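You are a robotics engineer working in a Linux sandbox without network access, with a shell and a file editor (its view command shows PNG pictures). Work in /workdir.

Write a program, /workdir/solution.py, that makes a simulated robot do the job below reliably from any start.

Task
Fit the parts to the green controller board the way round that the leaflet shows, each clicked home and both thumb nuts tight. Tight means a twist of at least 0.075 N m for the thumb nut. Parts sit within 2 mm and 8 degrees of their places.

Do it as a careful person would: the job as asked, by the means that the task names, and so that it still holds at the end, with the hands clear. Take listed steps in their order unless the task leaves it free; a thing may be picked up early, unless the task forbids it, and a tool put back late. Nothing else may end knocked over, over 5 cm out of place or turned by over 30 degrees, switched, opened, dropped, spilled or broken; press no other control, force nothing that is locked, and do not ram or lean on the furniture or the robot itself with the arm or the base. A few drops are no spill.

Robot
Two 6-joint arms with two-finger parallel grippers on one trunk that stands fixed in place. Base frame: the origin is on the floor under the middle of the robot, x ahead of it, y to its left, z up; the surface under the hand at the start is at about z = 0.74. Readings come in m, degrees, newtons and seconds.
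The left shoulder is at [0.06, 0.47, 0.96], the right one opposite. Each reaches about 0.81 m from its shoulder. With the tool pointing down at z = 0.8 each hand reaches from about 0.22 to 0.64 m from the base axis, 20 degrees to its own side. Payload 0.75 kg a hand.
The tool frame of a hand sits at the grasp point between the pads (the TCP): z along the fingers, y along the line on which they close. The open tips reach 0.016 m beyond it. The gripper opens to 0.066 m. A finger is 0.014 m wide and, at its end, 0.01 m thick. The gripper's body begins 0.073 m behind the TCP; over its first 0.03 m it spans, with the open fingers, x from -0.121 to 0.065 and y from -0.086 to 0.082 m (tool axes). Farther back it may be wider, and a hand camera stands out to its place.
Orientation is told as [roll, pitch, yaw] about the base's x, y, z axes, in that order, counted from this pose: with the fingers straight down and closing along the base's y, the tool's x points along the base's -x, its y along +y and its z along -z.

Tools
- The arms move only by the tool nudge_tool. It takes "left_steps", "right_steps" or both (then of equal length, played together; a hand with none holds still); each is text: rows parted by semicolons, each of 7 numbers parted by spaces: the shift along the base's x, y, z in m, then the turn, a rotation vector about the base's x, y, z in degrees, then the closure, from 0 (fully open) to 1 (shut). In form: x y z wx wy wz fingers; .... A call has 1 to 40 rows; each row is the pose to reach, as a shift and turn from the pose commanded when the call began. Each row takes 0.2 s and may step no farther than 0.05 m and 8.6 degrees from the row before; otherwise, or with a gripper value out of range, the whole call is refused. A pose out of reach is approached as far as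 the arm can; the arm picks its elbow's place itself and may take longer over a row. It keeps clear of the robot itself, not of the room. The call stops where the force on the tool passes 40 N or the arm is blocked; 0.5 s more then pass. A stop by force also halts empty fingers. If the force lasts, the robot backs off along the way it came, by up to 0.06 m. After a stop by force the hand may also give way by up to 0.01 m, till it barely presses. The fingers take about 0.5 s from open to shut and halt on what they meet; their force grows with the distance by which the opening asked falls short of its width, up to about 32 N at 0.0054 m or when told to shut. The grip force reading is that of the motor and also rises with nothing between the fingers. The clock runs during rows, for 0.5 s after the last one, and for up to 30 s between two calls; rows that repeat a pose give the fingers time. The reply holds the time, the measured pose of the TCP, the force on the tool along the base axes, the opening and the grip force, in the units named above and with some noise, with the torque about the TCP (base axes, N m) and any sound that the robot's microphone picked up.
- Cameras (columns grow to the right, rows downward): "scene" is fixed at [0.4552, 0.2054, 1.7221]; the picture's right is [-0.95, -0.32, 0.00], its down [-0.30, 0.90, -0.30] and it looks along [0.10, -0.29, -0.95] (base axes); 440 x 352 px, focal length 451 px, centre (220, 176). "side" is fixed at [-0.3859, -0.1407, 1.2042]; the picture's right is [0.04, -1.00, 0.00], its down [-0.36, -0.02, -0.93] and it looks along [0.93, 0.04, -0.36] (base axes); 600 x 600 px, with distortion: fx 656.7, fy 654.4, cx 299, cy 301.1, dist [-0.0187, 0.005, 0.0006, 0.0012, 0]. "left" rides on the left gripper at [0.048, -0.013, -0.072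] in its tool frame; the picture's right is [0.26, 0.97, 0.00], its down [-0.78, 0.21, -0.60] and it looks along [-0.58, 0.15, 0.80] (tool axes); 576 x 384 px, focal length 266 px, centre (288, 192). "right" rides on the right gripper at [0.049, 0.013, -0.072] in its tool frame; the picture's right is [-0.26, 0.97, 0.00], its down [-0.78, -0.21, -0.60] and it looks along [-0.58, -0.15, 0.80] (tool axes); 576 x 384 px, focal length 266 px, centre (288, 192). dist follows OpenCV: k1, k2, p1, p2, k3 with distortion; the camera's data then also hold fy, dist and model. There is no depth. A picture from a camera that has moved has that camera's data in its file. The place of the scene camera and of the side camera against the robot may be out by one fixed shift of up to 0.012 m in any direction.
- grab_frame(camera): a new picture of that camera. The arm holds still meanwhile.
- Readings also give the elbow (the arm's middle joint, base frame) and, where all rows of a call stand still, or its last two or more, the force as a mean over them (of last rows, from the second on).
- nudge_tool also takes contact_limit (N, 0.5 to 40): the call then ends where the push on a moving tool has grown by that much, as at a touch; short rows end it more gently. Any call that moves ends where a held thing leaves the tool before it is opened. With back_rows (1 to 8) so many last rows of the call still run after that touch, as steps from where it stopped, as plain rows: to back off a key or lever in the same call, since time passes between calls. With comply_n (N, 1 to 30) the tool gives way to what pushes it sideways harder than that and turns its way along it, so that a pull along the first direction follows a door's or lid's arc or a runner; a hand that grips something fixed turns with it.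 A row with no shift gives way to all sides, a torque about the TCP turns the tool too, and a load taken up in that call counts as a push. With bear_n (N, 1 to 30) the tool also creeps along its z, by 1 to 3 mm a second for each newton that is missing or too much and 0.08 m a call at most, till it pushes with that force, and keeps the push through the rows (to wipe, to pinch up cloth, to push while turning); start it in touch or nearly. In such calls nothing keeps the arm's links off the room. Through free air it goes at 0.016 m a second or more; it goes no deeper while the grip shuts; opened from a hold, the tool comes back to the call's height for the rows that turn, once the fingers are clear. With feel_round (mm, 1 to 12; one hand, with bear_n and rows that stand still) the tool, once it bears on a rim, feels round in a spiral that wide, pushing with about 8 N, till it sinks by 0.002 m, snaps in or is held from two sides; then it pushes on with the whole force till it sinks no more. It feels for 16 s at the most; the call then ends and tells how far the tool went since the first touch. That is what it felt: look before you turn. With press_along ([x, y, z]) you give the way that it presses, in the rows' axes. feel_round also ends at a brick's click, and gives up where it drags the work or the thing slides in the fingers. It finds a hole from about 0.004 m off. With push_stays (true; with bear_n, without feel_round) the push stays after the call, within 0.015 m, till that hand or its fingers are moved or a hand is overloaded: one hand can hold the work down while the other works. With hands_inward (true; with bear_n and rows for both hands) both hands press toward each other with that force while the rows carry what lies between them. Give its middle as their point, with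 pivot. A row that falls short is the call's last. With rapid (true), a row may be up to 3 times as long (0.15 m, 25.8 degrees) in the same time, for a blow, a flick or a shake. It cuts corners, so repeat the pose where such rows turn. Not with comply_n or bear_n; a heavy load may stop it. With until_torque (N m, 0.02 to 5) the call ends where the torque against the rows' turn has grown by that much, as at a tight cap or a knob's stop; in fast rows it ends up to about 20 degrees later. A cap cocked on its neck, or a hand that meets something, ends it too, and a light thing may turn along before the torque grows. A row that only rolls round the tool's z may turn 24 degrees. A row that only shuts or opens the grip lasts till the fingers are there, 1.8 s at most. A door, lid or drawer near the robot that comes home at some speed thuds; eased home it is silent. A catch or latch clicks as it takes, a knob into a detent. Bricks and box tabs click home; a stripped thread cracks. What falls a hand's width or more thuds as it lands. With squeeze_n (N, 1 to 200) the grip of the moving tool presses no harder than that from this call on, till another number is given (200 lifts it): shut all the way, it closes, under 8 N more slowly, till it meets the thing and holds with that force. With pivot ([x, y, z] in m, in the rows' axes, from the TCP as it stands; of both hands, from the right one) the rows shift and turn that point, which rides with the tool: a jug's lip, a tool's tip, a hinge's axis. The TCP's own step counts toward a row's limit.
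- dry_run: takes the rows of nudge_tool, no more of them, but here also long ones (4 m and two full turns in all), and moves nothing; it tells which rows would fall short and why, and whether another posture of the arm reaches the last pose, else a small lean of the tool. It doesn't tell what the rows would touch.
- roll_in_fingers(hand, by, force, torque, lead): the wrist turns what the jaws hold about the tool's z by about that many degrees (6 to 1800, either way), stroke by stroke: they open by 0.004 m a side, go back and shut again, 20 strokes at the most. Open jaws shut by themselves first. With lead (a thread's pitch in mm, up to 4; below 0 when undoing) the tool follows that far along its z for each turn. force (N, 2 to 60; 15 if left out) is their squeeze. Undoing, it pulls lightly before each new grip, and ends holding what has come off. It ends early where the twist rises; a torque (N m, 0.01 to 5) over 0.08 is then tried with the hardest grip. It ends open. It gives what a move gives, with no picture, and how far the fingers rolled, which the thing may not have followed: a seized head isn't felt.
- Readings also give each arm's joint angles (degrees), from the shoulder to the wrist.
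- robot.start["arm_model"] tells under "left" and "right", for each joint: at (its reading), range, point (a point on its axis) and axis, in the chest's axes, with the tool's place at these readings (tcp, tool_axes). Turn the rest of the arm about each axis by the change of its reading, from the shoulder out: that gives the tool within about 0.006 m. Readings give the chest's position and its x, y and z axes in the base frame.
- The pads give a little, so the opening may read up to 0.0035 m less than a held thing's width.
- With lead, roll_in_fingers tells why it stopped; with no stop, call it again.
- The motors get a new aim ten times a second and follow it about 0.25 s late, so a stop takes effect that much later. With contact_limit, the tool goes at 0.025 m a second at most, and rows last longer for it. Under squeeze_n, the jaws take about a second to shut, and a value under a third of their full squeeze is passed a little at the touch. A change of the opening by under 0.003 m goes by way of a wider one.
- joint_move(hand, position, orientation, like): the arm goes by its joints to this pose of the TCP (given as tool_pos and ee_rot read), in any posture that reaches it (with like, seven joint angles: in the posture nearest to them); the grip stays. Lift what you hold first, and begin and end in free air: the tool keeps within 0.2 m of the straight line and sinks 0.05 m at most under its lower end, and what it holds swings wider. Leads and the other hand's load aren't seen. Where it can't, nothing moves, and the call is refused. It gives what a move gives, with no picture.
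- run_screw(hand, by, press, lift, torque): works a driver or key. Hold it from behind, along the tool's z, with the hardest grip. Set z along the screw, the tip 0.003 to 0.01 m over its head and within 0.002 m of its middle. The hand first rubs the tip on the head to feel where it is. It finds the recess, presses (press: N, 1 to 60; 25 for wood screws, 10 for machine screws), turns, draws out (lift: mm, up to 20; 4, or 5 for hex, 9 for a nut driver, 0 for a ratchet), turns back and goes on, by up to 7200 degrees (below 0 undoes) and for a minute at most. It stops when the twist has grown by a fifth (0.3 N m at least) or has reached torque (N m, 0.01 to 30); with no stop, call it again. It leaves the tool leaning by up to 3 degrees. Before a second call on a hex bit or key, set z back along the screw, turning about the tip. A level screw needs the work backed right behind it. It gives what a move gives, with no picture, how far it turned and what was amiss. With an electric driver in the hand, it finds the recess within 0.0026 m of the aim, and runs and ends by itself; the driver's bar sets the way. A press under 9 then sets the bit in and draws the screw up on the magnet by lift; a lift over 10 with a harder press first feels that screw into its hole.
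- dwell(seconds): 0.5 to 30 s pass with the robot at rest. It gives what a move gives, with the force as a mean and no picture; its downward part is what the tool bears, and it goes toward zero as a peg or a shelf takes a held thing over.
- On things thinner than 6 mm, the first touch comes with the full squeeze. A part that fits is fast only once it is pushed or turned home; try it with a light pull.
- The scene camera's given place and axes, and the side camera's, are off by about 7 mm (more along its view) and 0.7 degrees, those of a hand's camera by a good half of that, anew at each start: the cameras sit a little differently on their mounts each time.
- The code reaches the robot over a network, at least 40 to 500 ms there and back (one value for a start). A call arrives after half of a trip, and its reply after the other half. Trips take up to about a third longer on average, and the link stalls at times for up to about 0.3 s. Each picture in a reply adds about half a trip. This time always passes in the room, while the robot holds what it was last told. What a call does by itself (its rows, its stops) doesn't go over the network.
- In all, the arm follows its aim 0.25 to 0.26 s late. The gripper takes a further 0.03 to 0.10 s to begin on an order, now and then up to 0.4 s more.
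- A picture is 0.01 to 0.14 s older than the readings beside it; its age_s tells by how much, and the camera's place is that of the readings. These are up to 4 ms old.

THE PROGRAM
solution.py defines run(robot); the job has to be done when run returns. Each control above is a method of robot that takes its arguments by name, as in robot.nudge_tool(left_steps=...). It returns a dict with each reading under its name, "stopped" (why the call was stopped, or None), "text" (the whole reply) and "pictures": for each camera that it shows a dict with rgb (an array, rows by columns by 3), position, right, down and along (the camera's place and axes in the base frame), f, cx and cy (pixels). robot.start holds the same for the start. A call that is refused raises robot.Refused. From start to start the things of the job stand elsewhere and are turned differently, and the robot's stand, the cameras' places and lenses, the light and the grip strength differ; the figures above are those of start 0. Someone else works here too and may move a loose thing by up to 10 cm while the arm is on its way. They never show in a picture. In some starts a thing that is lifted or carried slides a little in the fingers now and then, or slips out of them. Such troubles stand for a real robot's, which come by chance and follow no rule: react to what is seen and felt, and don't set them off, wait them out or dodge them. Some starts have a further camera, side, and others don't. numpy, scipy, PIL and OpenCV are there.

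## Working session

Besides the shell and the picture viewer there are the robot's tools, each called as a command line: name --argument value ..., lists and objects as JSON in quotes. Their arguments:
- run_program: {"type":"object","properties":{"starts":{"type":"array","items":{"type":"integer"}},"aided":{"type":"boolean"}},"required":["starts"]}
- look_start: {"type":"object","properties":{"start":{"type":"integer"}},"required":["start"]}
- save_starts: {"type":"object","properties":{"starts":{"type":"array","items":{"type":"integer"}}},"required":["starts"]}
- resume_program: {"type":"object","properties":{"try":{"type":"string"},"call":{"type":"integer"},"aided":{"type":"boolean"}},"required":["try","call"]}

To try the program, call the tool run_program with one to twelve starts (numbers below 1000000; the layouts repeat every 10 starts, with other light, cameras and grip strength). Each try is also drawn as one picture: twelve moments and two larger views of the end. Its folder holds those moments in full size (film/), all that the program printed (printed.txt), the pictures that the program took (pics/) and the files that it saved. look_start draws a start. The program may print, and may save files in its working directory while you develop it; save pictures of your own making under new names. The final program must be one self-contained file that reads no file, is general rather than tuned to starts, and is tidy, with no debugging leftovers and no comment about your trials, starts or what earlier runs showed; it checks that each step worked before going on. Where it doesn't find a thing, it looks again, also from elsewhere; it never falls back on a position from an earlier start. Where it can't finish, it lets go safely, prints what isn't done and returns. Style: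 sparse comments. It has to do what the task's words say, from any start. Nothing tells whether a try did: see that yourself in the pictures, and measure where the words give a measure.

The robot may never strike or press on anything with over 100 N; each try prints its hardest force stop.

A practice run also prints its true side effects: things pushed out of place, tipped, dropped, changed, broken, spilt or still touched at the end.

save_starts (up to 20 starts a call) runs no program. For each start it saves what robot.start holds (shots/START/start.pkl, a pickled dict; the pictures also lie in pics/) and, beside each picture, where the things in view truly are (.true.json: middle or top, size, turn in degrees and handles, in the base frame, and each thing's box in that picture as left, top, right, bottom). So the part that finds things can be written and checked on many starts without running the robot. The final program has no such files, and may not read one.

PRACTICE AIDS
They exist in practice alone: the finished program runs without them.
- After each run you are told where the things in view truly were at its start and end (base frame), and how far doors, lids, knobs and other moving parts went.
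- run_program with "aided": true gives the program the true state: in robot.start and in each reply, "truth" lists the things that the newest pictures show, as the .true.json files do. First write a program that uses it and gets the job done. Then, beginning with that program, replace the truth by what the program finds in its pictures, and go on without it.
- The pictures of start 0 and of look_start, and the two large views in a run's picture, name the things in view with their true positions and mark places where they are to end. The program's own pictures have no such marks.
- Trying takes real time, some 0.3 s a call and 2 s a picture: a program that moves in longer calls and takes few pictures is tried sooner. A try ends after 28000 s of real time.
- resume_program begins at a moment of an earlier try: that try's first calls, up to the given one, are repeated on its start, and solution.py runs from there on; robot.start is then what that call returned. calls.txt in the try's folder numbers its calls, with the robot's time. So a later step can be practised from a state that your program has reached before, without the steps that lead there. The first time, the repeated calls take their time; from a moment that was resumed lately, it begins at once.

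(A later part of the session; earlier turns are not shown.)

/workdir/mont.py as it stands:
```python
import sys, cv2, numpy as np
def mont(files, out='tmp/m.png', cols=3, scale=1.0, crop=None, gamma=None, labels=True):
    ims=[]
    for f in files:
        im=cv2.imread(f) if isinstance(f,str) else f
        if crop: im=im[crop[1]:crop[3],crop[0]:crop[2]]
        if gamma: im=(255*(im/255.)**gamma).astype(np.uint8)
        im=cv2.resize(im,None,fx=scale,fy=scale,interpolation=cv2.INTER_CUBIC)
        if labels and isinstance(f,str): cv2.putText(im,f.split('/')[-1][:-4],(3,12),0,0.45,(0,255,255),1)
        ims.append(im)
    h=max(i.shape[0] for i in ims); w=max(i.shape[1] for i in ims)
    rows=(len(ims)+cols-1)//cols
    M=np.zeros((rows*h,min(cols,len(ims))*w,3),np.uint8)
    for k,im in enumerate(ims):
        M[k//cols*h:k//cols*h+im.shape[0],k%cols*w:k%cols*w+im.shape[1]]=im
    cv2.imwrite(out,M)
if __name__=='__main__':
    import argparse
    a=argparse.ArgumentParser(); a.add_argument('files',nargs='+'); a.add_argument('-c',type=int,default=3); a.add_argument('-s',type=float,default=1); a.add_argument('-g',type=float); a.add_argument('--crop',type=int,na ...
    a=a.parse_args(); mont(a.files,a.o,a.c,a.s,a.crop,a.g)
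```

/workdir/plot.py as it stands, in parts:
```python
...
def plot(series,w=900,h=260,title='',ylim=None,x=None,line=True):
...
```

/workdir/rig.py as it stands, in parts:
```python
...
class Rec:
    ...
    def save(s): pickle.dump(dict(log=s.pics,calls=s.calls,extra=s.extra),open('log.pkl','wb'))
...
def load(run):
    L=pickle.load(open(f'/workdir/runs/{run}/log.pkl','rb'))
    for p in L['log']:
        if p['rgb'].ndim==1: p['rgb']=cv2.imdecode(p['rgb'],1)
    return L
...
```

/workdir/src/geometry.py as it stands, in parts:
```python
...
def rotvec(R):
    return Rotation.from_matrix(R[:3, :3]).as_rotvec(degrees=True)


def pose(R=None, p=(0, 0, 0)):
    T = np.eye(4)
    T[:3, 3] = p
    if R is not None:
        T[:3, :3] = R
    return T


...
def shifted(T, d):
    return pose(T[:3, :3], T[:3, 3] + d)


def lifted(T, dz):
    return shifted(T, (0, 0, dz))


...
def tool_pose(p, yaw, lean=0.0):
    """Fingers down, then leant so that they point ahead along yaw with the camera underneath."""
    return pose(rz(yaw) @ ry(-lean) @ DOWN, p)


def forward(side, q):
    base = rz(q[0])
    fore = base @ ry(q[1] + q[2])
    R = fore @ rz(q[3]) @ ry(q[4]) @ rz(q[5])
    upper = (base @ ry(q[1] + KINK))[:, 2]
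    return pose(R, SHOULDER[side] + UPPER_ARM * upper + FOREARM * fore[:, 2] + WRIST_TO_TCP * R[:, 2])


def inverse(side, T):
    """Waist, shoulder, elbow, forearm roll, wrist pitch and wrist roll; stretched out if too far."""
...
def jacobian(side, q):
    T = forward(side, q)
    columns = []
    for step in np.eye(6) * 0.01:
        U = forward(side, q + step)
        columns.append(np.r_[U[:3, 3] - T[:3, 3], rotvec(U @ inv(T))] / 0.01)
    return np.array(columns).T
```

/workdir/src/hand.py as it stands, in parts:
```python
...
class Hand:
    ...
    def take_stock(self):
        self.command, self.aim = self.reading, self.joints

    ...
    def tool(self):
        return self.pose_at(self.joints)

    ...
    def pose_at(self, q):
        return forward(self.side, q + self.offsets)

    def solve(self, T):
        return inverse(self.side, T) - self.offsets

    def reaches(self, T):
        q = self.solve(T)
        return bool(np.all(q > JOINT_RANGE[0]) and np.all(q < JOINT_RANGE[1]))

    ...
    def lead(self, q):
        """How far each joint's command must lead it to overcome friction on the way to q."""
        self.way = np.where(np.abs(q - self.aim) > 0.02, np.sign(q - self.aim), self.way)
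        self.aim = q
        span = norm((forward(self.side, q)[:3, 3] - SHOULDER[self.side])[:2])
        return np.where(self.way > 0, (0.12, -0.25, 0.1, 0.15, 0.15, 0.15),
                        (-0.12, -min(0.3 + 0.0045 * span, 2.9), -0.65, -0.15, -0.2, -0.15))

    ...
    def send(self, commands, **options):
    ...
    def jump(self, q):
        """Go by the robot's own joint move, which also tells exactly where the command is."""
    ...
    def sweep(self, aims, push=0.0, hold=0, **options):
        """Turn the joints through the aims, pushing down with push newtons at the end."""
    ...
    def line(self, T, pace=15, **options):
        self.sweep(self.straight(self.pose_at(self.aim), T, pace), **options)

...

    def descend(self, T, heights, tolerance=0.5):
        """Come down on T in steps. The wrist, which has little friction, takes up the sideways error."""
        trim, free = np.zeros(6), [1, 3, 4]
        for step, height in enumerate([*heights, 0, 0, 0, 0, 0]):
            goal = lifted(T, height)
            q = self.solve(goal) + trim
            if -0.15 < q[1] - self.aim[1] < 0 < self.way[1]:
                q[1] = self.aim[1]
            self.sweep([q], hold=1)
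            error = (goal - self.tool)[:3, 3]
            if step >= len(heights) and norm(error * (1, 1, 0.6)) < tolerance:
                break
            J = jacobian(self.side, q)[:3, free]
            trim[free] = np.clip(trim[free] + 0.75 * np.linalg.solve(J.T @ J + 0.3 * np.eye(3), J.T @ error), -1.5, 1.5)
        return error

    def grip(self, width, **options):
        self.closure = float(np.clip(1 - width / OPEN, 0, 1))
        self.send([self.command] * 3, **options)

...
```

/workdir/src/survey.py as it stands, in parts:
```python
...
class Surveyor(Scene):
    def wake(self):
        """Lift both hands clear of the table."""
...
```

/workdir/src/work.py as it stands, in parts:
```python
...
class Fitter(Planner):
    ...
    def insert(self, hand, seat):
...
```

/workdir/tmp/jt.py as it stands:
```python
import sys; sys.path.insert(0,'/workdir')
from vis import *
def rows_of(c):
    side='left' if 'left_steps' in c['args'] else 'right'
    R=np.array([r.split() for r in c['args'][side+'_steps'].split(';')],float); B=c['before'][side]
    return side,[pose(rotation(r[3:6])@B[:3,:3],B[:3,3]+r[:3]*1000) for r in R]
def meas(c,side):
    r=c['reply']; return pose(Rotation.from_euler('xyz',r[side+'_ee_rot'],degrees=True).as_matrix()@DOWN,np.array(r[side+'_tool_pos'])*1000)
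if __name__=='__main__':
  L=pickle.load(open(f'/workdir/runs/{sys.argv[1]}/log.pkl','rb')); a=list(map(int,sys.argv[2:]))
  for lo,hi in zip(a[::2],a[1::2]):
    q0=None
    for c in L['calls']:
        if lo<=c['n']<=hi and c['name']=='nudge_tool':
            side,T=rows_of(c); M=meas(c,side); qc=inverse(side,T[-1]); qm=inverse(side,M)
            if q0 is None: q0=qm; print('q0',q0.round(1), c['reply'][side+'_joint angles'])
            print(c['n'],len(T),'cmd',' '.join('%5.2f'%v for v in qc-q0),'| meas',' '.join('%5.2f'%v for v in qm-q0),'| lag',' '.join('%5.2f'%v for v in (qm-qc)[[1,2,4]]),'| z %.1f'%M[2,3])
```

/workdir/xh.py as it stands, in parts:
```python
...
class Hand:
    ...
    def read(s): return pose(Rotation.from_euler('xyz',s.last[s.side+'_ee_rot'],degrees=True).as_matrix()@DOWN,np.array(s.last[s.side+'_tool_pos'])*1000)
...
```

View /workdir/runs/014_start24/film.png

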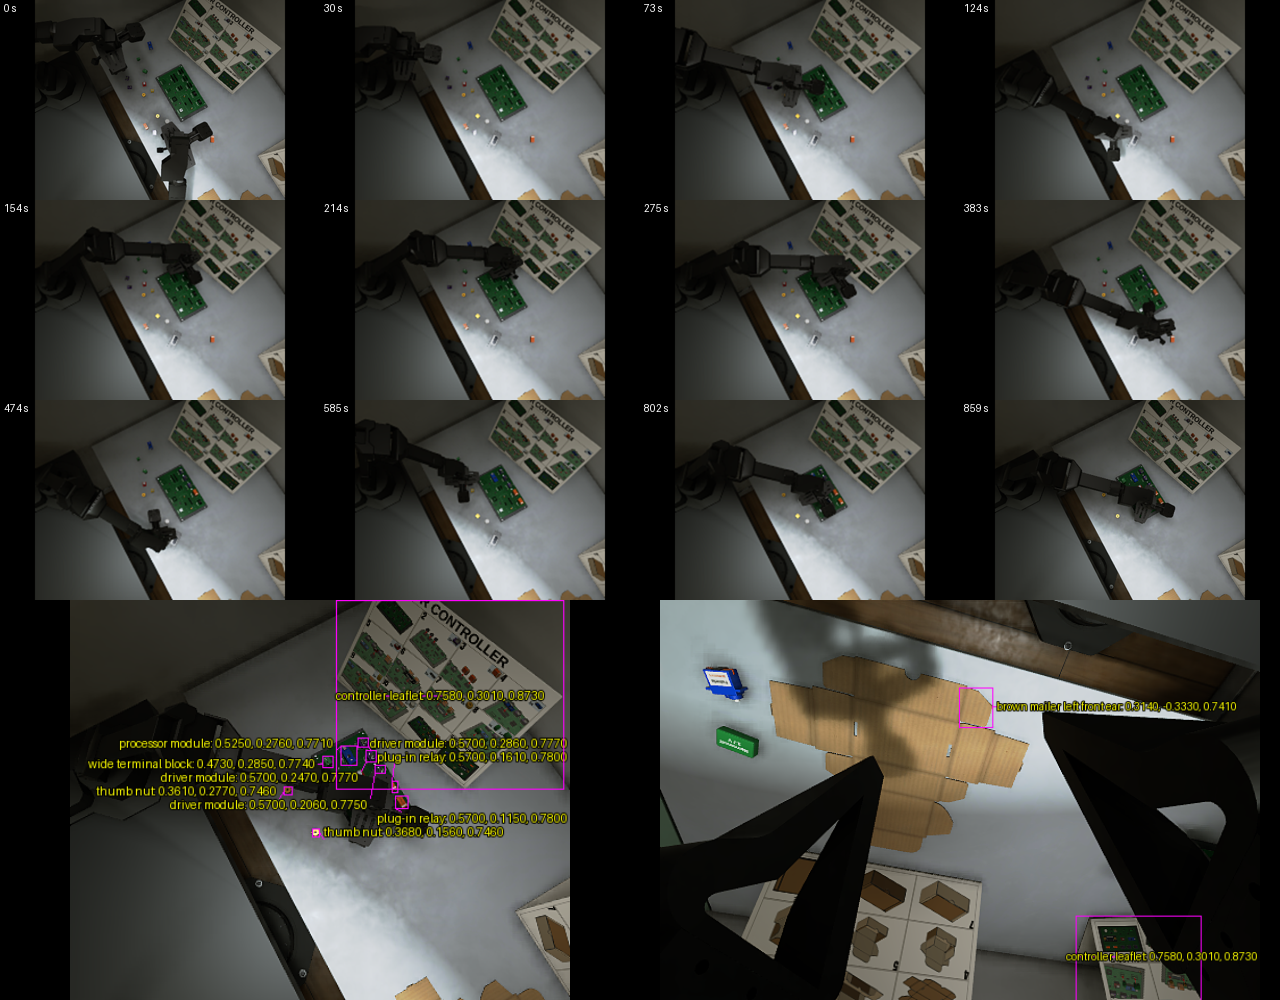

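```bash
cd /workdir
python - <<E
import pickle,sys
sys.path.insert(0,'/workdir'); sys.path.insert(0,'/workdir/tmp')
from jt import *
L=pickle.load(open('runs/014_start21/log.pkl','rb'))
for c in L['calls'][20:400:60]:
    for s in ('left','right'): print(s,c['reply'][s+'_joint angles'],inverse(s,meas(c,s)).round(1))
print(L['calls'][50]['reply']['text'])
E
```

```text
left [29.9, -27.5, 0.0, 116.6, -0.2, 90.7, -0.2] [-29.9 -27.5 116.7   0.2  90.6   0.1]
right [19.3, -2.2, 0.0, 122.1, -1.7, 59.8, 28.1] [ 19.3  -2.2 122.2  -1.7  59.8  28.1]
left [29.8, -27.8, 0.0, 116.6, -0.2, 90.7, -0.1] [-29.9 -27.8 116.7   0.2  90.6   0. ]
right [45.9, 46.6, 0.0, 72.7, 4.9, 49.7, -28.7] [ 45.9  46.6  72.7   4.9  49.7 -28.7]
left [48.0, 50.4, 0.0, 71.7, -15.2, 30.9, 31.5] [-48.   50.4  71.8  15.2  30.8 -31.6]
right [30.6, -26.5, 0.0, 115.2, -1.9, 91.1, -0.3] [ 30.7 -26.5 115.3  -1.9  91.   -0.3]
left [28.9, -27.4, 0.0, 115.8, 3.2, 91.3, -1.0] [-28.9 -27.3 115.8  -3.2  91.3   1. ]
right [23.5, 44.4, 0.0, 73.6, 0.9, 57.5, -23.8] [ 23.5  44.3  73.8   0.9  57.3 -23.8]
left [28.9, -27.5, 0.0, 115.8, 3.2, 91.3, -1.1] [-29.  -27.5 115.9  -3.2  91.2   0.9]
right [37.6, 24.0, 0.0, 119.3, 8.4, 34.3, -75.1] [ 37.6  24.  119.3   8.4  34.2 -75.1]
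left [28.9, -27.5, 0.0, 115.8, 3.2, 91.3, -1.1] [-29.  -27.5 115.8  -3.2  91.3   1. ]
right [33.3, 62.8, 0.0, 44.2, 12.7, 38.9, -24.5] [ 33.4  62.7  44.3  12.7  38.7 -24.4]
left [28.5, -27.2, 0.0, 115.8, 3.3, 91.5, -1.4] [-28.5 -27.3 115.9  -3.3  91.4   1.4]
right [48.9, 44.7, 0.0, 77.4, -1.5, 58.0, 85.4] [48.9 44.7 77.4 -1.5 57.9 85.5]
clock: 134.5
left_tool_pos: [0.2463, 0.3637, 1.0592]
left_ee_rot: [0.2, -0.4, -29.9]
left_force: [0.2, -0.2, 0.0]
left_ft_torque: [0.0, -0.01, -0.03]
left_gripper_width: 0.066
left_finger_force: 0.1
left_joint angles: [29.8, -27.7, 0.0, 116.6, -0.2, 90.7, -0.1]
left_elbow: [-0.0159, 0.5152, 1.2529]
right_tool_pos: [0.4571, -0.01, 0.791]
right_ee_rot: [-1.1, -18.3, 40.9]
right_force: [-2.3, -1.9, -7.2]
right_ft_torque: [0.26, -0.2, 0.0]
right_gripper_width: 0.0288
right_finger_force: 0.0
right_joint angles: [50.5, 51.4, 0.0, 62.2, -5.5, 48.7, 12.8]
right_elbow: [0.2308, -0.2587, 1.1005]
right joints allow a turn about the tool's z of: [160.0, -180.0]
chest position: [0.0001, 0.0, 0.9598]
chest axes: [[1.0, 0.0, 0.0], [0.0, 1.0, 0.0], [0.0, 0.0, 1.0]]
```

```bash
cd /workdir && cat > solution.py <<'E'
import sys,os; sys.path.insert(0,'/workdir')
from rig import *
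from survey import *
def main(R):
    S=Surveyor(R); R.hands={h.side:h for h in S.hands}; S.wake(); A=S.hands[1]; rng=np.random.default_rng(0)
    def like(q):
        T=forward(A.side,q); ang=Rotation.from_matrix(T[:3,:3]@DOWN).as_euler('xyz',degrees=True)
        A.reply=R.joint_move(hand=A.side,position=list(T[:3,3]/1000),orientation=list(ang),like=[q[0],q[1],0,*q[2:]]); A.take_stock(); A.command=T; R.calls[-1]['q']=q.copy()
    def stroke(T,rows):
        a=A.command; A.send([pose(T[:3,:3],a[:3,3]+(T-a)[:3,3]*(k+1)/rows) for k in range(rows)]+[T]); R.calls[-1]['q']=inverse(A.side,T)
    if os.getcwd().endswith('20'):
      for label,r,lean in (('far',555,0),('mid',430,0)):
        T=tool_pose(SHOULDER['right']*(1,1,0)+rz(50)@(r,0,830),50,lean)
        R.tag='set'; A.jump(A.solve(lifted(T,100))); q=A.solve(T); A.jump(q)
        R.tag=f'{label} like still'
        for k in range(5): like(q)
        for k in range(20): q=q+np.array([0,0,0,0,0.15*(1 if k<10 else -1),0]); like(q)
        for k in range(12): q=q+np.array([0,0.12,0,0,0,0]); like(q)
        U=forward(A.side,q)
        for k in range(12): like(inverse(A.side,lifted(U,-1.5*(k+1))))
    for label,r,lean,side in ((('far',555,0,0),('mid',430,0,0)) if os.getcwd().endswith('20') else (('r500',500,0,0),('lean',630,24,20),('near',330,0,0))):
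        T=tool_pose(SHOULDER['right']*(1,1,0)+rz(50)@(r,0,815),50+side,lean)
        R.tag='set'; A.jump(A.solve(lifted(T,60)))
        for rows in (1,3,6,12):
            for k in range(8):
                R.tag='set'; stroke(lifted(T,60),2)
                R.tag=f'{label} {rows} hover'; stroke(lifted(T,12),6)
                R.tag=f'{label} {rows} end'; stroke(lifted(T,rng.uniform(-3,3)),rows)
def run(robot):
    R=Rec(robot)
    try: main(R)
    finally: R.save()
E
python - <<E
import pickle,sys
sys.path.insert(0,'/workdir')
from vis import *
for s in (20,21):
    L=pickle.load(open(f'runs/014_start{s}/log.pkl','rb')); print(L['extra']['board'][:3,3])
E
```

```text
[ 508.92 -226.65  762.5 ]
[ 509.37 -221.32  762.46]
```

```bash
cd /workdir && sed -i 's/(r,0,830)/(r,0,845)/' solution.py
```

```text
(no output)
```

run_program --starts '[20,10]'

```text
start 20: the program ran to its end; ended at 460 s after 300 calls; force stops 0; side effects: none; picture: runs/016_start20/film.png
truly, at the start (base frame, m): driver module middle [0.571, -0.091, 0.751], turned 170.0 degrees; driver module middle [0.4, -0.215, 0.751], turned 17.0 degrees; driver module middle [0.532, 0.009, 0.751], turned 62.0 degrees; plug-in relay middle [0.337, -0.103, 0.755], turned 34.0 degrees; plug-in relay middle [0.285, -0.196, 0.755], turned -133.0 degrees; processor module middle [0.626, 0.021, 0.747], turned 58.0 degrees; radio module middle [0.453, -0.097, 0.751], turned -53.0 degrees; wide terminal block middle [0.386, -0.139, 0.751], turned -17.0 degrees; narrow terminal block middle [0.412, -0.175, 0.751], turned -173.0 degrees; cartridge fuse middle [0.582, -0.01, 0.751], turned -142.0 degrees; display module middle [0.348, -0.352, 0.748], turned 67.0 degrees; thumb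 nut middle [0.561, 0.048, 0.746], turned 69.0 degrees; thumb nut middle [0.396, -0.019, 0.746], turned 129.0 degrees; push-on knob middle [0.405, -0.068, 0.748], turned -83.0 degrees; controller leaflet middle [0.743, -0.322, 0.873], turned -151.0 degrees
truly, at the end (base frame, m): driver module middle [0.571, -0.091, 0.751], turned 170.0 degrees; driver module middle [0.4, -0.215, 0.751], turned 17.0 degrees; driver module middle [0.532, 0.009, 0.751], turned 62.0 degrees; plug-in relay middle [0.337, -0.103, 0.755], turned 34.0 degrees; plug-in relay middle [0.285, -0.196, 0.755], turned -133.0 degrees; processor module middle [0.626, 0.021, 0.747], turned 58.0 degrees; radio module middle [0.453, -0.097, 0.751], turned -53.0 degrees; wide terminal block middle [0.386, -0.139, 0.751], turned -17.0 degrees; narrow terminal block middle [0.412, -0.175, 0.751], turned -173.0 degrees; cartridge fuse middle [0.582, -0.01, 0.751], turned -142.0 degrees; display module middle [0.348, -0.352, 0.748], turned 67.0 degrees; thumb nut middle [0.561, 0.048, 0.746], turned 69.0 degrees; thumb nut middle [0.396, -0.019, 0.746], turned 129.0 degrees; push-on knob middle [0.405, -0.068, 0.748], turned -83.0 degrees; controller leaflet middle [0.743, -0.322, 0.873], turned -151.0 degrees

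start 10: the program ran to its end; ended at 576 s after 295 calls; force stops 0; side effects: none; picture: runs/016_start10/film.png
truly, at the start (base frame, m): driver module middle [0.571, -0.091, 0.751], turned 170.0 degrees; driver module middle [0.4, -0.215, 0.751], turned 17.0 degrees; driver module middle [0.532, 0.009, 0.751], turned 62.0 degrees; plug-in relay middle [0.337, -0.103, 0.755], turned 34.0 degrees; plug-in relay middle [0.285, -0.196, 0.755], turned -133.0 degrees; processor module middle [0.626, 0.021, 0.747], turned 58.0 degrees; radio module middle [0.453, -0.097, 0.751], turned -53.0 degrees; wide terminal block middle [0.386, -0.139, 0.751], turned -17.0 degrees; narrow terminal block middle [0.412, -0.175, 0.751], turned -173.0 degrees; cartridge fuse middle [0.582, -0.01, 0.751], turned -142.0 degrees; display module middle [0.348, -0.352, 0.748], turned 67.0 degrees; thumb nut middle [0.561, 0.048, 0.746], turned 69.0 degrees; thumb nut middle [0.396, -0.019, 0.746], turned 129.0 degrees; push-on knob middle [0.405, -0.068, 0.748], turned -83.0 degrees; controller leaflet middle [0.743, -0.322, 0.873], turned -151.0 degrees
truly, at the end (base frame, m): driver module middle [0.571, -0.091, 0.751], turned 170.0 degrees; driver module middle [0.4, -0.215, 0.751], turned 17.0 degrees; driver module middle [0.532, 0.009, 0.751], turned 62.0 degrees; plug-in relay middle [0.337, -0.103, 0.755], turned 34.0 degrees; plug-in relay middle [0.285, -0.196, 0.755], turned -133.0 degrees; processor module middle [0.626, 0.021, 0.747], turned 58.0 degrees; radio module middle [0.453, -0.097, 0.751], turned -53.0 degrees; wide terminal block middle [0.386, -0.139, 0.751], turned -17.0 degrees; narrow terminal block middle [0.412, -0.175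, 0.751], turned -173.0 degrees; cartridge fuse middle [0.582, -0.01, 0.751], turned -142.0 degrees; display module middle [0.348, -0.352, 0.748], turned 67.0 degrees; thumb nut middle [0.561, 0.048, 0.746], turned 69.0 degrees; thumb nut middle [0.396, -0.019, 0.746], turned 129.0 degrees; push-on knob middle [0.405, -0.068, 0.748], turned -83.0 degrees
```

```bash
cd /workdir && cat > tmp/e2.py <<'E'
import sys; sys.path.insert(0,'/workdir'); sys.path.insert(0,'/workdir/tmp')
from jt import *
from plot import plot
ims=[]
for run in ('016_start20','016_start10'):
    L=pickle.load(open(f'/workdir/runs/{run}/log.pkl','rb'))
    groups={}
    for c in L['calls']:
        if 'q' in c and c['tag']!='set': groups.setdefault(c['tag'],[]).append(c)
    for g,C in groups.items():
        qm=np.array([inverse('right',meas(c,'right')) for c in C]); qc=np.array([c['q'] for c in C])
        e=np.array([rz(-50)@(meas(c,'right')-forward('right',c['q']))[:3,3] for c in C])
        if 'like' in g: ims+=[plot((qm-qc).T[:5],w=780,h=170,title=g+' lag: waist blue, shoulder green, elbow red, roll teal, pitch purple'),plot(e.T,w=780,h=170,title='radial blue, tang green, z red')]
        elif 'hover' in g: eh=e; lh=qm-qc
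        else: print('%-12s'%g,'hover',eh.mean(0).round(1),'sd',eh.std(0).round(2),'| end',e.mean(0).round(1),'sd',e.std(0).round(2),'| lag',(qm-qc).mean(0)[[1,2,4]],'sd',(qm-qc).std(0)[[1,2,4]])
mont(ims,cols=2)
E
python tmp/e2.py
```

```text
far 1 end    hover [-1.8 -0.5 -4.1] sd [0.68 0.22 1.1 ] | end [-1.5 -0.4 -3.5] sd [0.55 0.13 0.8 ] | lag [ 0.55 -0.38  0.58] sd [0.2  0.33 0.21]
far 3 end    hover [-1.5 -0.1 -3.6] sd [0.58 0.62 0.95] | end [-1.5 -0.  -3.1] sd [0.25 0.52 0.62] | lag [ 0.51 -0.37  0.6 ] sd [0.1  0.12 0.09]
far 6 end    hover [-1.5 -0.  -4.1] sd [1.19 0.74 1.02] | end [-1.9  0.  -3.9] sd [0.58 0.64 0.69] | lag [ 0.58 -0.34  0.6 ] sd [0.17 0.32 0.21]
far 12 end   hover [-2.1 -0.4 -3.9] sd [0.86 0.38 0.58] | end [-2.3 -0.3 -4.4] sd [0.61 0.39 0.46] | lag [ 0.56 -0.21  0.56] sd [0.15 0.25 0.15]
mid 1 end    hover [-0.9  0.4 -1.2] sd [0.61 0.46 0.48] | end [-0.5  0.1 -1.2] sd [0.7  0.53 0.64] | lag [ 0.35 -0.34  0.55] sd [0.1  0.24 0.22]
mid 3 end    hover [-0.9  0.3 -0.7] sd [0.48 0.43 0.44] | end [-0.8  0.4 -0.8] sd [0.62 0.39 0.53] | lag [ 0.25 -0.25  0.54] sd [0.13 0.19 0.13]
mid 6 end    hover [-1.1 -0.4 -1.2] sd [0.4  0.35 0.95] | end [-1.  -0.3 -0.9] sd [0.61 0.38 0.55] | lag [ 0.24 -0.23  0.54] sd [0.12 0.14 0.11]
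mid 12 end   hover [-0.8 -0.2 -1.6] sd [0.68 0.39 0.73] | end [-1.3 -0.2 -1.4] sd [0.43 0.19 0.51] | lag [ 0.28 -0.17  0.49] sd [0.08 0.11 0.1 ]
r500 1 end   hover [-1.3 -0.6 -1.9] sd [0.36 0.45 0.61] | end [-1.2 -0.7 -2.5] sd [0.28 0.49 0.67] | lag [ 0.32 -0.05  0.21] sd [0.09 0.08 0.1 ]
r500 3 end   hover [-1.1 -0.3 -1.9] sd [0.34 0.12 0.63] | end [-1.4 -0.4 -2.1] sd [0.59 0.12 0.42] | lag [ 0.24 -0.    0.23] sd [0.09 0.17 0.09]
r500 6 end   hover [-1.  -0.3 -2.1] sd [0.61 0.09 0.5 ] | end [-1.3 -0.3 -2.4] sd [0.4  0.11 0.57] | lag [ 0.33 -0.09  0.29] sd [0.09 0.1  0.06]
r500 12 end  hover [-1.3 -0.  -1.7] sd [0.32 0.28 0.69] | end [-1.5 -0.1 -2.8] sd [0.46 0.3  0.68] | lag [ 0.33 -0.    0.2 ] sd [0.08 0.09 0.05]
lean 1 end   hover [-1.9 -0.  -4.6] sd [0.35 0.4  0.63] | end [-2.2  0.1 -4.1] sd [0.35 0.36 0.52] | lag [ 0.4  -0.18  0.61] sd [0.09 0.16 0.09]
lean 3 end   hover [-1.8 -0.1 -4.2] sd [0.41 0.16 0.43] | end [-2.1 -0.  -4.4] sd [0.54 0.09 0.41] | lag [ 0.43 -0.19  0.59] sd [0.12 0.25 0.13]
lean 6 end   hover [-2.  -0.1 -4.4] sd [0.28 0.22 0.79] | end [-2.1 -0.1 -4.9] sd [0.48 0.06 0.29] | lag [ 0.5  -0.22  0.57] sd [0.1  0.19 0.12]
lean 12 end  hover [-2.   0.  -4.2] sd [0.51 0.13 0.73] | end [-2.5  0.1 -5.4] sd [0.59 0.16 0.9 ] | lag [ 0.48 -0.11  0.53] sd [0.1  0.22 0.15]
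near 1 end   hover [-0.5  0.3  0.1] sd [0.35 0.18 0.59] | end [-0.8  0.2  0.2] sd [0.31 0.17 0.61] | lag [-0.1   0.09  0.12] sd [0.11 0.09 0.21]
near 3 end   hover [-0.2  0.  -0.1] sd [0.47 0.16 0.41] | end [-0.3 -0.   0.2] sd [0.44 0.18 0.42] | lag [ 0.03 -0.09  0.25] sd [0.08 0.09 0.07]
near 6 end   hover [-0.3 -0.   0.2] sd [0.45 0.31 0.44] | end [-0.4 -0.1 -0.1] sd [0.3  0.31 0.57] | lag [ 0.07 -0.08  0.22] sd [0.09 0.07 0.1 ]
near 12 end  hover [-0.2 -0.1  0.5] sd [0.69 0.26 0.42] | end [-0.4 -0.   0.1] sd [0.3  0.23 0.43] | lag [ 0.02 -0.07  0.26] sd [0.1  0.08 0.1 ]
```

View /workdir/tmp/m.png

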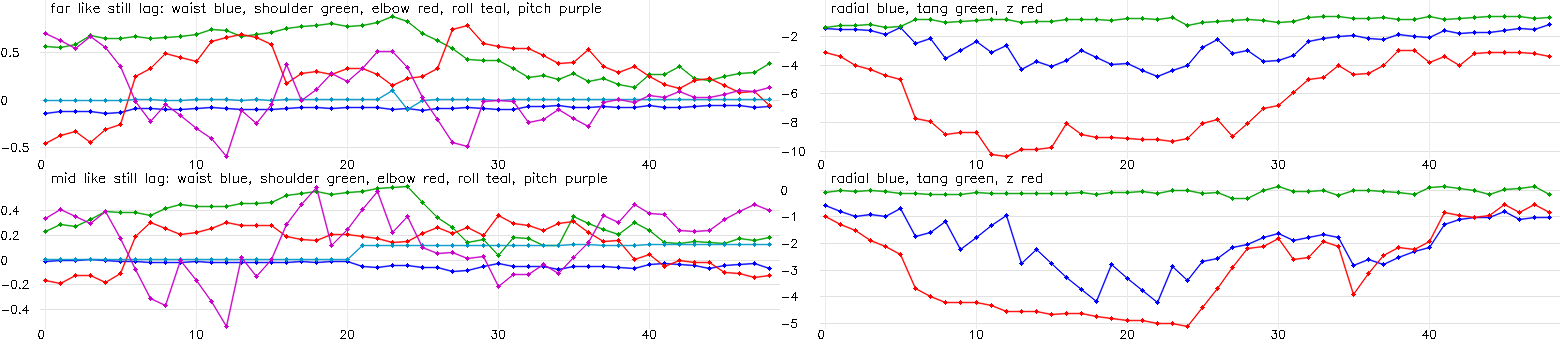

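```bash
cd /workdir
for s in 20 21 24 27; do echo == $s; python - <<E
out=[];cur=''
for l in open('runs/014_start$s/notes.txt'):
    w=l.split()
    if len(w)<2: continue
    if w[1]=='plan': out.append(cur); cur='%-4s%-7s'%(w[0],w[2][:6])
    elif w[1]=='hand': cur+=' | %4s %4s x%5s'%(w[2],w[3],w[4])
print('\n'.join(o for o in out if '|' in o))
E
done
```

```text
== 20
49  driver  |   95 0.66 x-0.20 |   86 0.62 x-0.30
79  driver  |   30 0.48 x-0.50 |   27 0.52 x-0.50 |   29 0.53 x-0.20
153 driver  |   50 0.42 x-1.50 |   41 0.47 x-1.50
211 driver  |   17 0.36 x-2.10 |   36 0.54 x-0.60 |   27 0.49 x-0.70
257 driver  |   79 0.51 x-0.90 |   48 0.54 x-0.90 |   97 0.49 x-0.40
300 relay   |  492 0.76 x-0.60 |  444 0.75 x-0.40 |  526 0.82 x-0.70
341 relay   |  594 0.81 x 0.30 |  546 0.79 x-0.10 |  602 0.82 x 0.20
398 proces  |  241 0.58 x-1.60 |  189 0.57 x-2.00
433 proces  |  226 0.54 x-4.00 |  124 0.48 x-4.00
461 proces  |  368 0.57 x-0.30 |  123 0.65 x-0.50 |  429 0.56 x-0.10
503 radio   |  150 0.51 x-0.60 |  112 0.56 x-0.50 |  149 0.50 x-0.40
545 displa  |  624 0.72 x 0.30 |  676 0.77 x 0.30 |  674 0.75 x 0.30
589 wide    |  243 0.61 x-0.50 |  186 0.66 x-0.60 |  270 0.67 x-0.40
631 narrow  |  142 0.46 x-0.50 |  125 0.45 x-0.70 |  137 0.48 x-0.70
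674 fuse    |  202 0.47 x-1.30 |  199 0.60 x-1.30
702 fuse    |  175 0.58 x-0.80 |  158 0.59 x-0.90 |  187 0.62 x 0.10
== 21
49  driver  |   34 0.47 x 0.20 |   51 0.61 x 0.20
96  driver  |   75 0.56 x-0.20 |   57 0.52 x-0.20
122 driver  |   31 0.36 x-0.70 |   17 0.37 x-1.00 |   22 0.32 x-0.50
174 driver  |   62 0.37 x-0.50 |   31 0.47 x-0.50
200 driver  |   20 0.52 x-0.20 |   20 0.52 x-0.20 |   14 0.49 x-0.30
246 driver  |   31 0.44 x 0.20 |   39 0.53 x-0.10 |   40 0.55 x 0.20
289 relay   |  380 0.65 x-0.40 |  380 0.75 x-0.60 |  430 0.74 x 1.20
327 relay   |  587 0.81 x-0.30 |  530 0.79 x-0.40 |  589 0.86 x-0.70
370 proces  |  543 0.61 x 0.70 |  500 0.61 x 0.90 |  413 0.63 x 0.50
413 radio   |   84 0.46 x-3.50 |   67 0.47 x-3.50
443 radio   |  132 0.52 x 0.40 |   94 0.51 x 0.40 |  140 0.53 x 0.40
486 displa  |  736 0.79 x 0.10 |  664 0.74 x 0.00 |  683 0.75 x-0.40
527 wide    |  231 0.67 x-2.00 |  189 0.71 x-2.10
562 wide    |  213 0.59 x-1.40 |  173 0.61 x-1.20 |  244 0.64 x-1.20
604 narrow  |  111 0.52 x 0.30 |   86 0.50 x 0.30 |  129 0.47 x 0.20
643 fuse    |  146 0.58 x-1.40 |  112 0.48 x-1.30 |  153 0.63 x-1.30
== 24
51  driver  |   63 0.51 x-0.60 |   20 0.49 x-0.50 |   79 0.51 x-0.50
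97  driver  |   48 0.49 x-0.80 |   46 0.52 x-1.00 |   64 0.49 x-1.00
144 driver  |   52 0.41 x-0.80 |   25 0.45 x-1.00 |   70 0.49 x-1.10
189 relay   |  593 0.81 x-1.30 |  552 0.81 x-1.40 |  604 0.80 x 0.60
256 relay   |  648 0.71 x-1.20 |  614 0.77 x-1.40
287 relay   |  619 0.78 x 0.00 |  559 0.78 x-0.10 |  656 0.83 x 0.30
327 proces  |  560 0.69 x-0.20 |  555 0.75 x-0.20 |  534 0.68 x-0.30
372 radio   |  186 0.63 x 0.30 |  138 0.69 x 0.30 |  184 0.67 x 1.70
410 displa  |  615 0.72 x 0.40 |  650 0.77 x 0.40 |  616 0.71 x 0.30
449 wide    |  216 0.54 x-1.20 |  157 0.61 x-1.50 |  231 0.51 x-1.20
490 narrow  |  122 0.49 x 0.10 |  119 0.48 x 0.00 |  135 0.30 x 2.00
530 fuse    |  133 0.52 x-0.70 |  113 0.49 x-1.00 |  137 0.52 x-0.90
== 27
57  driver  |   50 0.40 x-1.00 |   36 0.38 x-1.00 |   92 0.52 x 0.30
104 driver  |   34 0.49 x-0.20 |   40 0.58 x-0.20 |   73 0.55 x-0.50
152 driver  |   25 0.45 x 0.70 |   28 0.57 x 0.80 |   76 0.55 x 1.10
193 relay   |  591 0.73 x 0.50 |  547 0.79 x-0.20 |  622 0.84 x 0.50
236 relay   |  624 0.76 x 0.90 |  564 0.74 x 0.40 |  641 0.79 x 0.90
279 proces  |  465 0.65 x-0.20 |  396 0.71 x-0.20 |  441 0.58 x-0.30
321 radio   |  165 0.67 x-1.10 |   96 0.68 x-1.20 |  178 0.63 x-1.10
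357 displa  |  732 0.75 x-1.20 |  874 0.85 x-0.80 |  602 0.69 x-1.00
400 wide    |  193 0.49 x-0.70 |  147 0.54 x-0.80 |  223 0.54 x-0.30
439 narrow  |  113 0.44 x-2.00 |   53 0.51 x-2.20 |  148 0.49 x-2.10
477 fuse    |  148 0.51 x 0.20 |  125 0.52 x 0.60 |  173 0.67 x 0.40
```

```bash
cd /workdir
python - <<'E'
s=open('src/hand.py').read()
a=s.index('    def descend('); b=s.index('    def grip(')
s=s[:a]+'''    def glide(self, T, trim=0.0, rows=3):
        """Go on to T with the lead that the joints have now, changed by trim."""
        start, q = inverse(self.side, self.command), self.solve(T)
        way, self.aim = np.linspace(start, start + q - self.aim + trim, rows + 1), q
        self.send([forward(self.side, joints) for joints in (*way[1:], way[-1])])

    def wrist_trim(self):
        """A change that makes up the tool's error without the waist and elbow, which stick in a descent."""
        error, free = self.pose_at(self.aim) - self.tool, [1, 3, 4]
        J = jacobian(self.side, self.aim)[:3, free]
        trim = np.zeros(6)
        trim[free] = np.linalg.solve(J.T @ J + 0.3 * np.eye(3), J.T @ error[:3, 3])
        return trim.clip(-1.5, 1.5)

'''+s[b:]
s=s.replace("np.abs(q - self.aim) > 0.02,","np.abs(q - self.aim) > (0.05, 0.02, 0.3, 0.1, 0.05, 0.1),")
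open('src/hand.py','w').write(s)
E
cat > solution.py <<'E'
import sys,os; sys.path.insert(0,'/workdir')
from rig import *
from survey import *
def main(R):
    S=Surveyor(R); R.hands={h.side:h for h in S.hands}; S.wake(); A=S.hands[1]; rng=np.random.default_rng(int(os.getcwd()[-2:])); out=R.extra['out']=[]
    for k in range(14):
        while True:
            d=rng.uniform(40,60); r=rng.uniform(400,660); lean=rng.choice([0,0,6,18,30]); side=rng.uniform(-60,60)
            T=tool_pose(SHOULDER['right']*(1,1,0)+rz(d)@(r,0,815),d+side,lean)
            if lean==0: T=T@pose(rz(rng.uniform(-90,90)))
            q=A.solve(T)
            if A.reaches(T) and A.reaches(lifted(T,45)) and q[2]>42 and q[4]>25: break
        for mode in 'ABCDE':
            A.sweep([A.solve(lifted(T,70)if A.reaches(lifted(T,70)) else lifted(T,45))+(rng.choice([-4,4]),0,4,0,0,0)])
            A.line(shifted(T,np.r_[rng.normal(0,1.5,2),36]),hold=2); R.grab_frame if 0 else time.sleep(0.7)
            E=[]; err=lambda: E.append(rz(-d)@(A.tool-A.pose_at(A.aim))[:3,3])
            A.line(lifted(T,22),hold=1); err()
            if mode=='A': A.glide(lifted(T,9),A.aim-A.joints); err(); A.glide(T,0.8*A.wrist_trim()); err()
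            if mode=='B': A.glide(lifted(T,9),A.wrist_trim()); err(); A.glide(T,0.5*A.wrist_trim()); err()
            if mode=='C': A.glide(lifted(T,9),A.aim-A.joints); err(); A.glide(T,0.4*A.wrist_trim()); err()
            if mode=='D': A.glide(lifted(T,12),A.wrist_trim(),2); A.glide(lifted(T,5),0.6*A.wrist_trim(),2); err(); A.glide(T,0.5*A.wrist_trim(),2); err()
            if mode=='E': A.glide(lifted(T,9),0.8*A.wrist_trim(),1); err(); A.glide(T,0.6*A.wrist_trim(),1); err()
            A.glide(lifted(T,-4),0.4*A.wrist_trim(),2); err()
            out.append((mode,q,np.array(E),rotvec(A.tool@inv(T))))
def run(robot):
    R=Rec(robot)
    try: main(R)
    finally: R.save()
E
cat > tmp/e3.py <<'E'
import sys,glob,pickle; sys.path.insert(0,'/workdir')
from rig import *
O=sum((pickle.load(open(f,'rb'))['extra']['out'] for f in glob.glob(f'runs/{sys.argv[1]}*/log.pkl')),[])
for m in sorted({o[0] for o in O}):
    E=np.array([o[2] for o in O if o[0]==m]); print(m,len(E),'rot sd',np.std([o[3] for o in O if o[0]==m],0))
    for k in range(E.shape[1]): print('   ',k,'mean',E[:,k].mean(0),'sd',E[:,k].std(0),'lateral 50/90/max',np.percentile(np.linalg.norm(E[:,k,:2],axis=1),[50,90,100]))
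E
```

```text
(no output)
```

run_program --starts '[20,10,30]'

```text
start 20: the program ran to its end; ended at 704 s after 438 calls; force stops 0; side effects: none; picture: runs/017_start20/film.png
truly, at the start (base frame, m): driver module middle [0.571, -0.091, 0.751], turned 170.0 degrees; driver module middle [0.4, -0.215, 0.751], turned 17.0 degrees; driver module middle [0.532, 0.009, 0.751], turned 62.0 degrees; plug-in relay middle [0.337, -0.103, 0.755], turned 34.0 degrees; plug-in relay middle [0.285, -0.196, 0.755], turned -133.0 degrees; processor module middle [0.626, 0.021, 0.747], turned 58.0 degrees; radio module middle [0.453, -0.097, 0.751], turned -53.0 degrees; wide terminal block middle [0.386, -0.139, 0.751], turned -17.0 degrees; narrow terminal block middle [0.412, -0.175, 0.751], turned -173.0 degrees; cartridge fuse middle [0.582, -0.01, 0.751], turned -142.0 degrees; display module middle [0.348, -0.352, 0.748], turned 67.0 degrees; thumb nut middle [0.561, 0.048, 0.746], turned 69.0 degrees; thumb nut middle [0.396, -0.019, 0.746], turned 129.0 degrees; push-on knob middle [0.405, -0.068, 0.748], turned -83.0 degrees; controller leaflet middle [0.743, -0.322, 0.873], turned -151.0 degrees
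truly, at the end (base frame, m): driver module middle [0.571, -0.091, 0.751], turned 170.0 degrees; driver module middle [0.4, -0.215, 0.751], turned 17.0 degrees; driver module middle [0.532, 0.009, 0.751], turned 62.0 degrees; plug-in relay middle [0.337, -0.103, 0.755], turned 34.0 degrees; plug-in relay middle [0.285, -0.196, 0.755], turned -133.0 degrees; processor module middle [0.626, 0.021, 0.747], turned 58.0 degrees; radio module middle [0.453, -0.097, 0.751], turned -53.0 degrees; wide terminal block middle [0.386, -0.139, 0.751], turned -17.0 degrees; narrow terminal block middle [0.412, -0.175, 0.751], turned -173.0 degrees; cartridge fuse middle [0.582, -0.01, 0.751], turned -142.0 degrees; display module middle [0.348, -0.352, 0.748], turned 67.0 degrees; thumb nut middle [0.561, 0.048, 0.746], turned 69.0 degrees; thumb nut middle [0.396, -0.019, 0.746], turned 129.0 degrees; push-on knob middle [0.405, -0.068, 0.748], turned -83.0 degrees

start 10: the program ran to its end; ended at 753 s after 438 calls; force stops 0; side effects: none; picture: runs/017_start10/film.png
truly, at the start (base frame, m): driver module middle [0.571, -0.091, 0.751], turned 170.0 degrees; driver module middle [0.4, -0.215, 0.751], turned 17.0 degrees; driver module middle [0.532, 0.009, 0.751], turned 62.0 degrees; plug-in relay middle [0.337, -0.103, 0.755], turned 34.0 degrees; plug-in relay middle [0.285, -0.196, 0.755], turned -133.0 degrees; processor module middle [0.626, 0.021, 0.747], turned 58.0 degrees; radio module middle [0.453, -0.097, 0.751], turned -53.0 degrees; wide terminal block middle [0.386, -0.139, 0.751], turned -17.0 degrees; narrow terminal block middle [0.412, -0.175, 0.751], turned -173.0 degrees; cartridge fuse middle [0.582, -0.01, 0.751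], turned -142.0 degrees; display module middle [0.348, -0.352, 0.748], turned 67.0 degrees; thumb nut middle [0.561, 0.048, 0.746], turned 69.0 degrees; thumb nut middle [0.396, -0.019, 0.746], turned 129.0 degrees; push-on knob middle [0.405, -0.068, 0.748], turned -83.0 degrees; controller leaflet middle [0.743, -0.322, 0.873], turned -151.0 degrees
truly, at the end (base frame, m): driver module middle [0.571, -0.091, 0.751], turned 170.0 degrees; driver module middle [0.4, -0.215, 0.751], turned 17.0 degrees; driver module middle [0.532, 0.009, 0.751], turned 62.0 degrees; plug-in relay middle [0.337, -0.103, 0.755], turned 34.0 degrees; plug-in relay middle [0.285, -0.196, 0.755], turned -133.0 degrees; processor module middle [0.626, 0.021, 0.747], turned 58.0 degrees; radio module middle [0.453, -0.097, 0.751], turned -53.0 degrees; wide terminal block middle [0.386, -0.139, 0.751], turned -17.0 degrees; narrow terminal block middle [0.412, -0.175, 0.751], turned -173.0 degrees; cartridge fuse middle [0.582, -0.01, 0.751], turned -142.0 degrees; display module middle [0.348, -0.352, 0.748], turned 67.0 degrees; thumb nut middle [0.561, 0.048, 0.746], turned 69.0 degrees; thumb nut middle [0.396, -0.019, 0.746], turned 129.0 degrees; push-on knob middle [0.405, -0.068, 0.748], turned -83.0 degrees; controller leaflet middle [0.743, -0.322, 0.873], turned -151.0 degrees

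start 30: the program ran to its end; ended at 636 s after 438 calls; force stops 0; side effects: none; picture: runs/017_start30/film.png
truly, at the start (base frame, m): driver module middle [0.571, -0.091, 0.751], turned 170.0 degrees; driver module middle [0.4, -0.215, 0.751], turned 17.0 degrees; driver module middle [0.532, 0.009, 0.751], turned 62.0 degrees; plug-in relay middle [0.337, -0.103, 0.755], turned 34.0 degrees; plug-in relay middle [0.285, -0.196, 0.755], turned -133.0 degrees; processor module middle [0.626, 0.021, 0.747], turned 58.0 degrees; radio module middle [0.453, -0.097, 0.751], turned -53.0 degrees; wide terminal block middle [0.386, -0.139, 0.751], turned -17.0 degrees; narrow terminal block middle [0.412, -0.175, 0.751], turned -173.0 degrees; cartridge fuse middle [0.582, -0.01, 0.751], turned -142.0 degrees; display module middle [0.348, -0.352, 0.748], turned 67.0 degrees; thumb nut middle [0.561, 0.048, 0.746], turned 69.0 degrees; thumb nut middle [0.396, -0.019, 0.746], turned 129.0 degrees; push-on knob middle [0.405, -0.068, 0.748], turned -83.0 degrees; controller leaflet middle [0.743, -0.322, 0.873], turned -151.0 degrees
truly, at the end (base frame, m): driver module middle [0.571, -0.091, 0.751], turned 170.0 degrees; driver module middle [0.4, -0.215, 0.751], turned 17.0 degrees; driver module middle [0.532, 0.009, 0.751], turned 62.0 degrees; plug-in relay middle [0.337, -0.103, 0.755], turned 34.0 degrees; plug-in relay middle [0.285, -0.196, 0.755], turned -133.0 degrees; processor module middle [0.626, 0.021, 0.747], turned 58.0 degrees; radio module middle [0.453, -0.097, 0.751], turned -53.0 degrees; wide terminal block middle [0.386, -0.139, 0.751], turned -17.0 degrees; narrow terminal block middle [0.412, -0.175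, 0.751], turned -173.0 degrees; cartridge fuse middle [0.582, -0.01, 0.751], turned -142.0 degrees; display module middle [0.348, -0.352, 0.748], turned 67.0 degrees; thumb nut middle [0.561, 0.048, 0.746], turned 69.0 degrees; thumb nut middle [0.396, -0.019, 0.746], turned 129.0 degrees; push-on knob middle [0.405, -0.068, 0.748], turned -83.0 degrees; controller leaflet middle [0.743, -0.322, 0.873], turned -151.0 degrees
```

```bash
cd /workdir && python tmp/e3.py 017
```

```text
A 42 rot sd [0.23 0.21 0.35]
    0 mean [-0.26  0.37  0.02] sd [1.37 0.99 1.82] lateral 50/90/max [1.46 2.38 4.58]
    1 mean [-0.07 -0.08 -0.15] sd [1.46 0.97 1.32] lateral 50/90/max [1.25 2.73 5.24]
    2 mean [ 0.41 -0.24  0.19] sd [1.25 0.74 1.33] lateral 50/90/max [1.12 2.38 3.57]
    3 mean [ 0.42 -0.19  0.02] sd [1.01 0.62 0.9 ] lateral 50/90/max [1.03 1.91 2.72]
B 42 rot sd [0.28 0.27 0.3 ]
    0 mean [-0.49  0.19 -0.2 ] sd [1.06 0.92 1.23] lateral 50/90/max [1.16 2.38 3.16]
    1 mean [ 0.37 -0.07  0.18] sd [1.23 0.67 1.44] lateral 50/90/max [0.79 2.26 3.96]
    2 mean [ 0.41 -0.05  0.41] sd [1.46 0.73 1.65] lateral 50/90/max [0.81 3.09 4.48]
    3 mean [ 0.26 -0.06  0.07] sd [1.   0.65 1.08] lateral 50/90/max [0.81 1.99 3.04]
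C 42 rot sd [0.24 0.19 0.31]
    0 mean [-0.18  0.15  0.17] sd [1.13 1.01 1.41] lateral 50/90/max [1.35 2.14 3.55]
    1 mean [0.66 0.06 0.42] sd [1.6  0.81 1.43] lateral 50/90/max [1.09 3.37 4.76]
    2 mean [0.64 0.15 0.49] sd [1.28 0.78 1.44] lateral 50/90/max [1.13 2.81 3.28]
    3 mean [ 0.09  0.03 -0.25] sd [1.06 0.71 1.36] lateral 50/90/max [1.02 1.77 3.85]
D 42 rot sd [0.33 0.28 0.36]
    0 mean [-0.31  0.23  0.17] sd [1.1  0.87 1.64] lateral 50/90/max [1.44 2.1  2.42]
    1 mean [ 0.45 -0.07  0.28] sd [1.06 0.75 1.07] lateral 50/90/max [0.99 2.16 2.93]
    2 mean [ 0.12 -0.08 -0.2 ] sd [0.8  0.64 1.01] lateral 50/90/max [0.91 1.54 2.35]
    3 mean [-0.22 -0.07 -0.42] sd [0.63 0.53 1.07] lateral 50/90/max [0.76 1.42 1.61]
E 42 rot sd [0.26 0.27 0.33]
    0 mean [-0.19  0.18  0.11] sd [1.17 0.93 1.75] lateral 50/90/max [1.19 2.35 2.85]
    1 mean [0.75 0.02 0.62] sd [1.66 0.68 1.55] lateral 50/90/max [1.08 3.36 4.03]
    2 mean [ 0.36 -0.02  0.16] sd [1.02 0.71 1.01] lateral 50/90/max [0.84 2.17 2.66]
    3 mean [ 0.15 -0.01 -0.06] sd [0.86 0.61 0.95] lateral 50/90/max [0.8  1.32 3.07]
```

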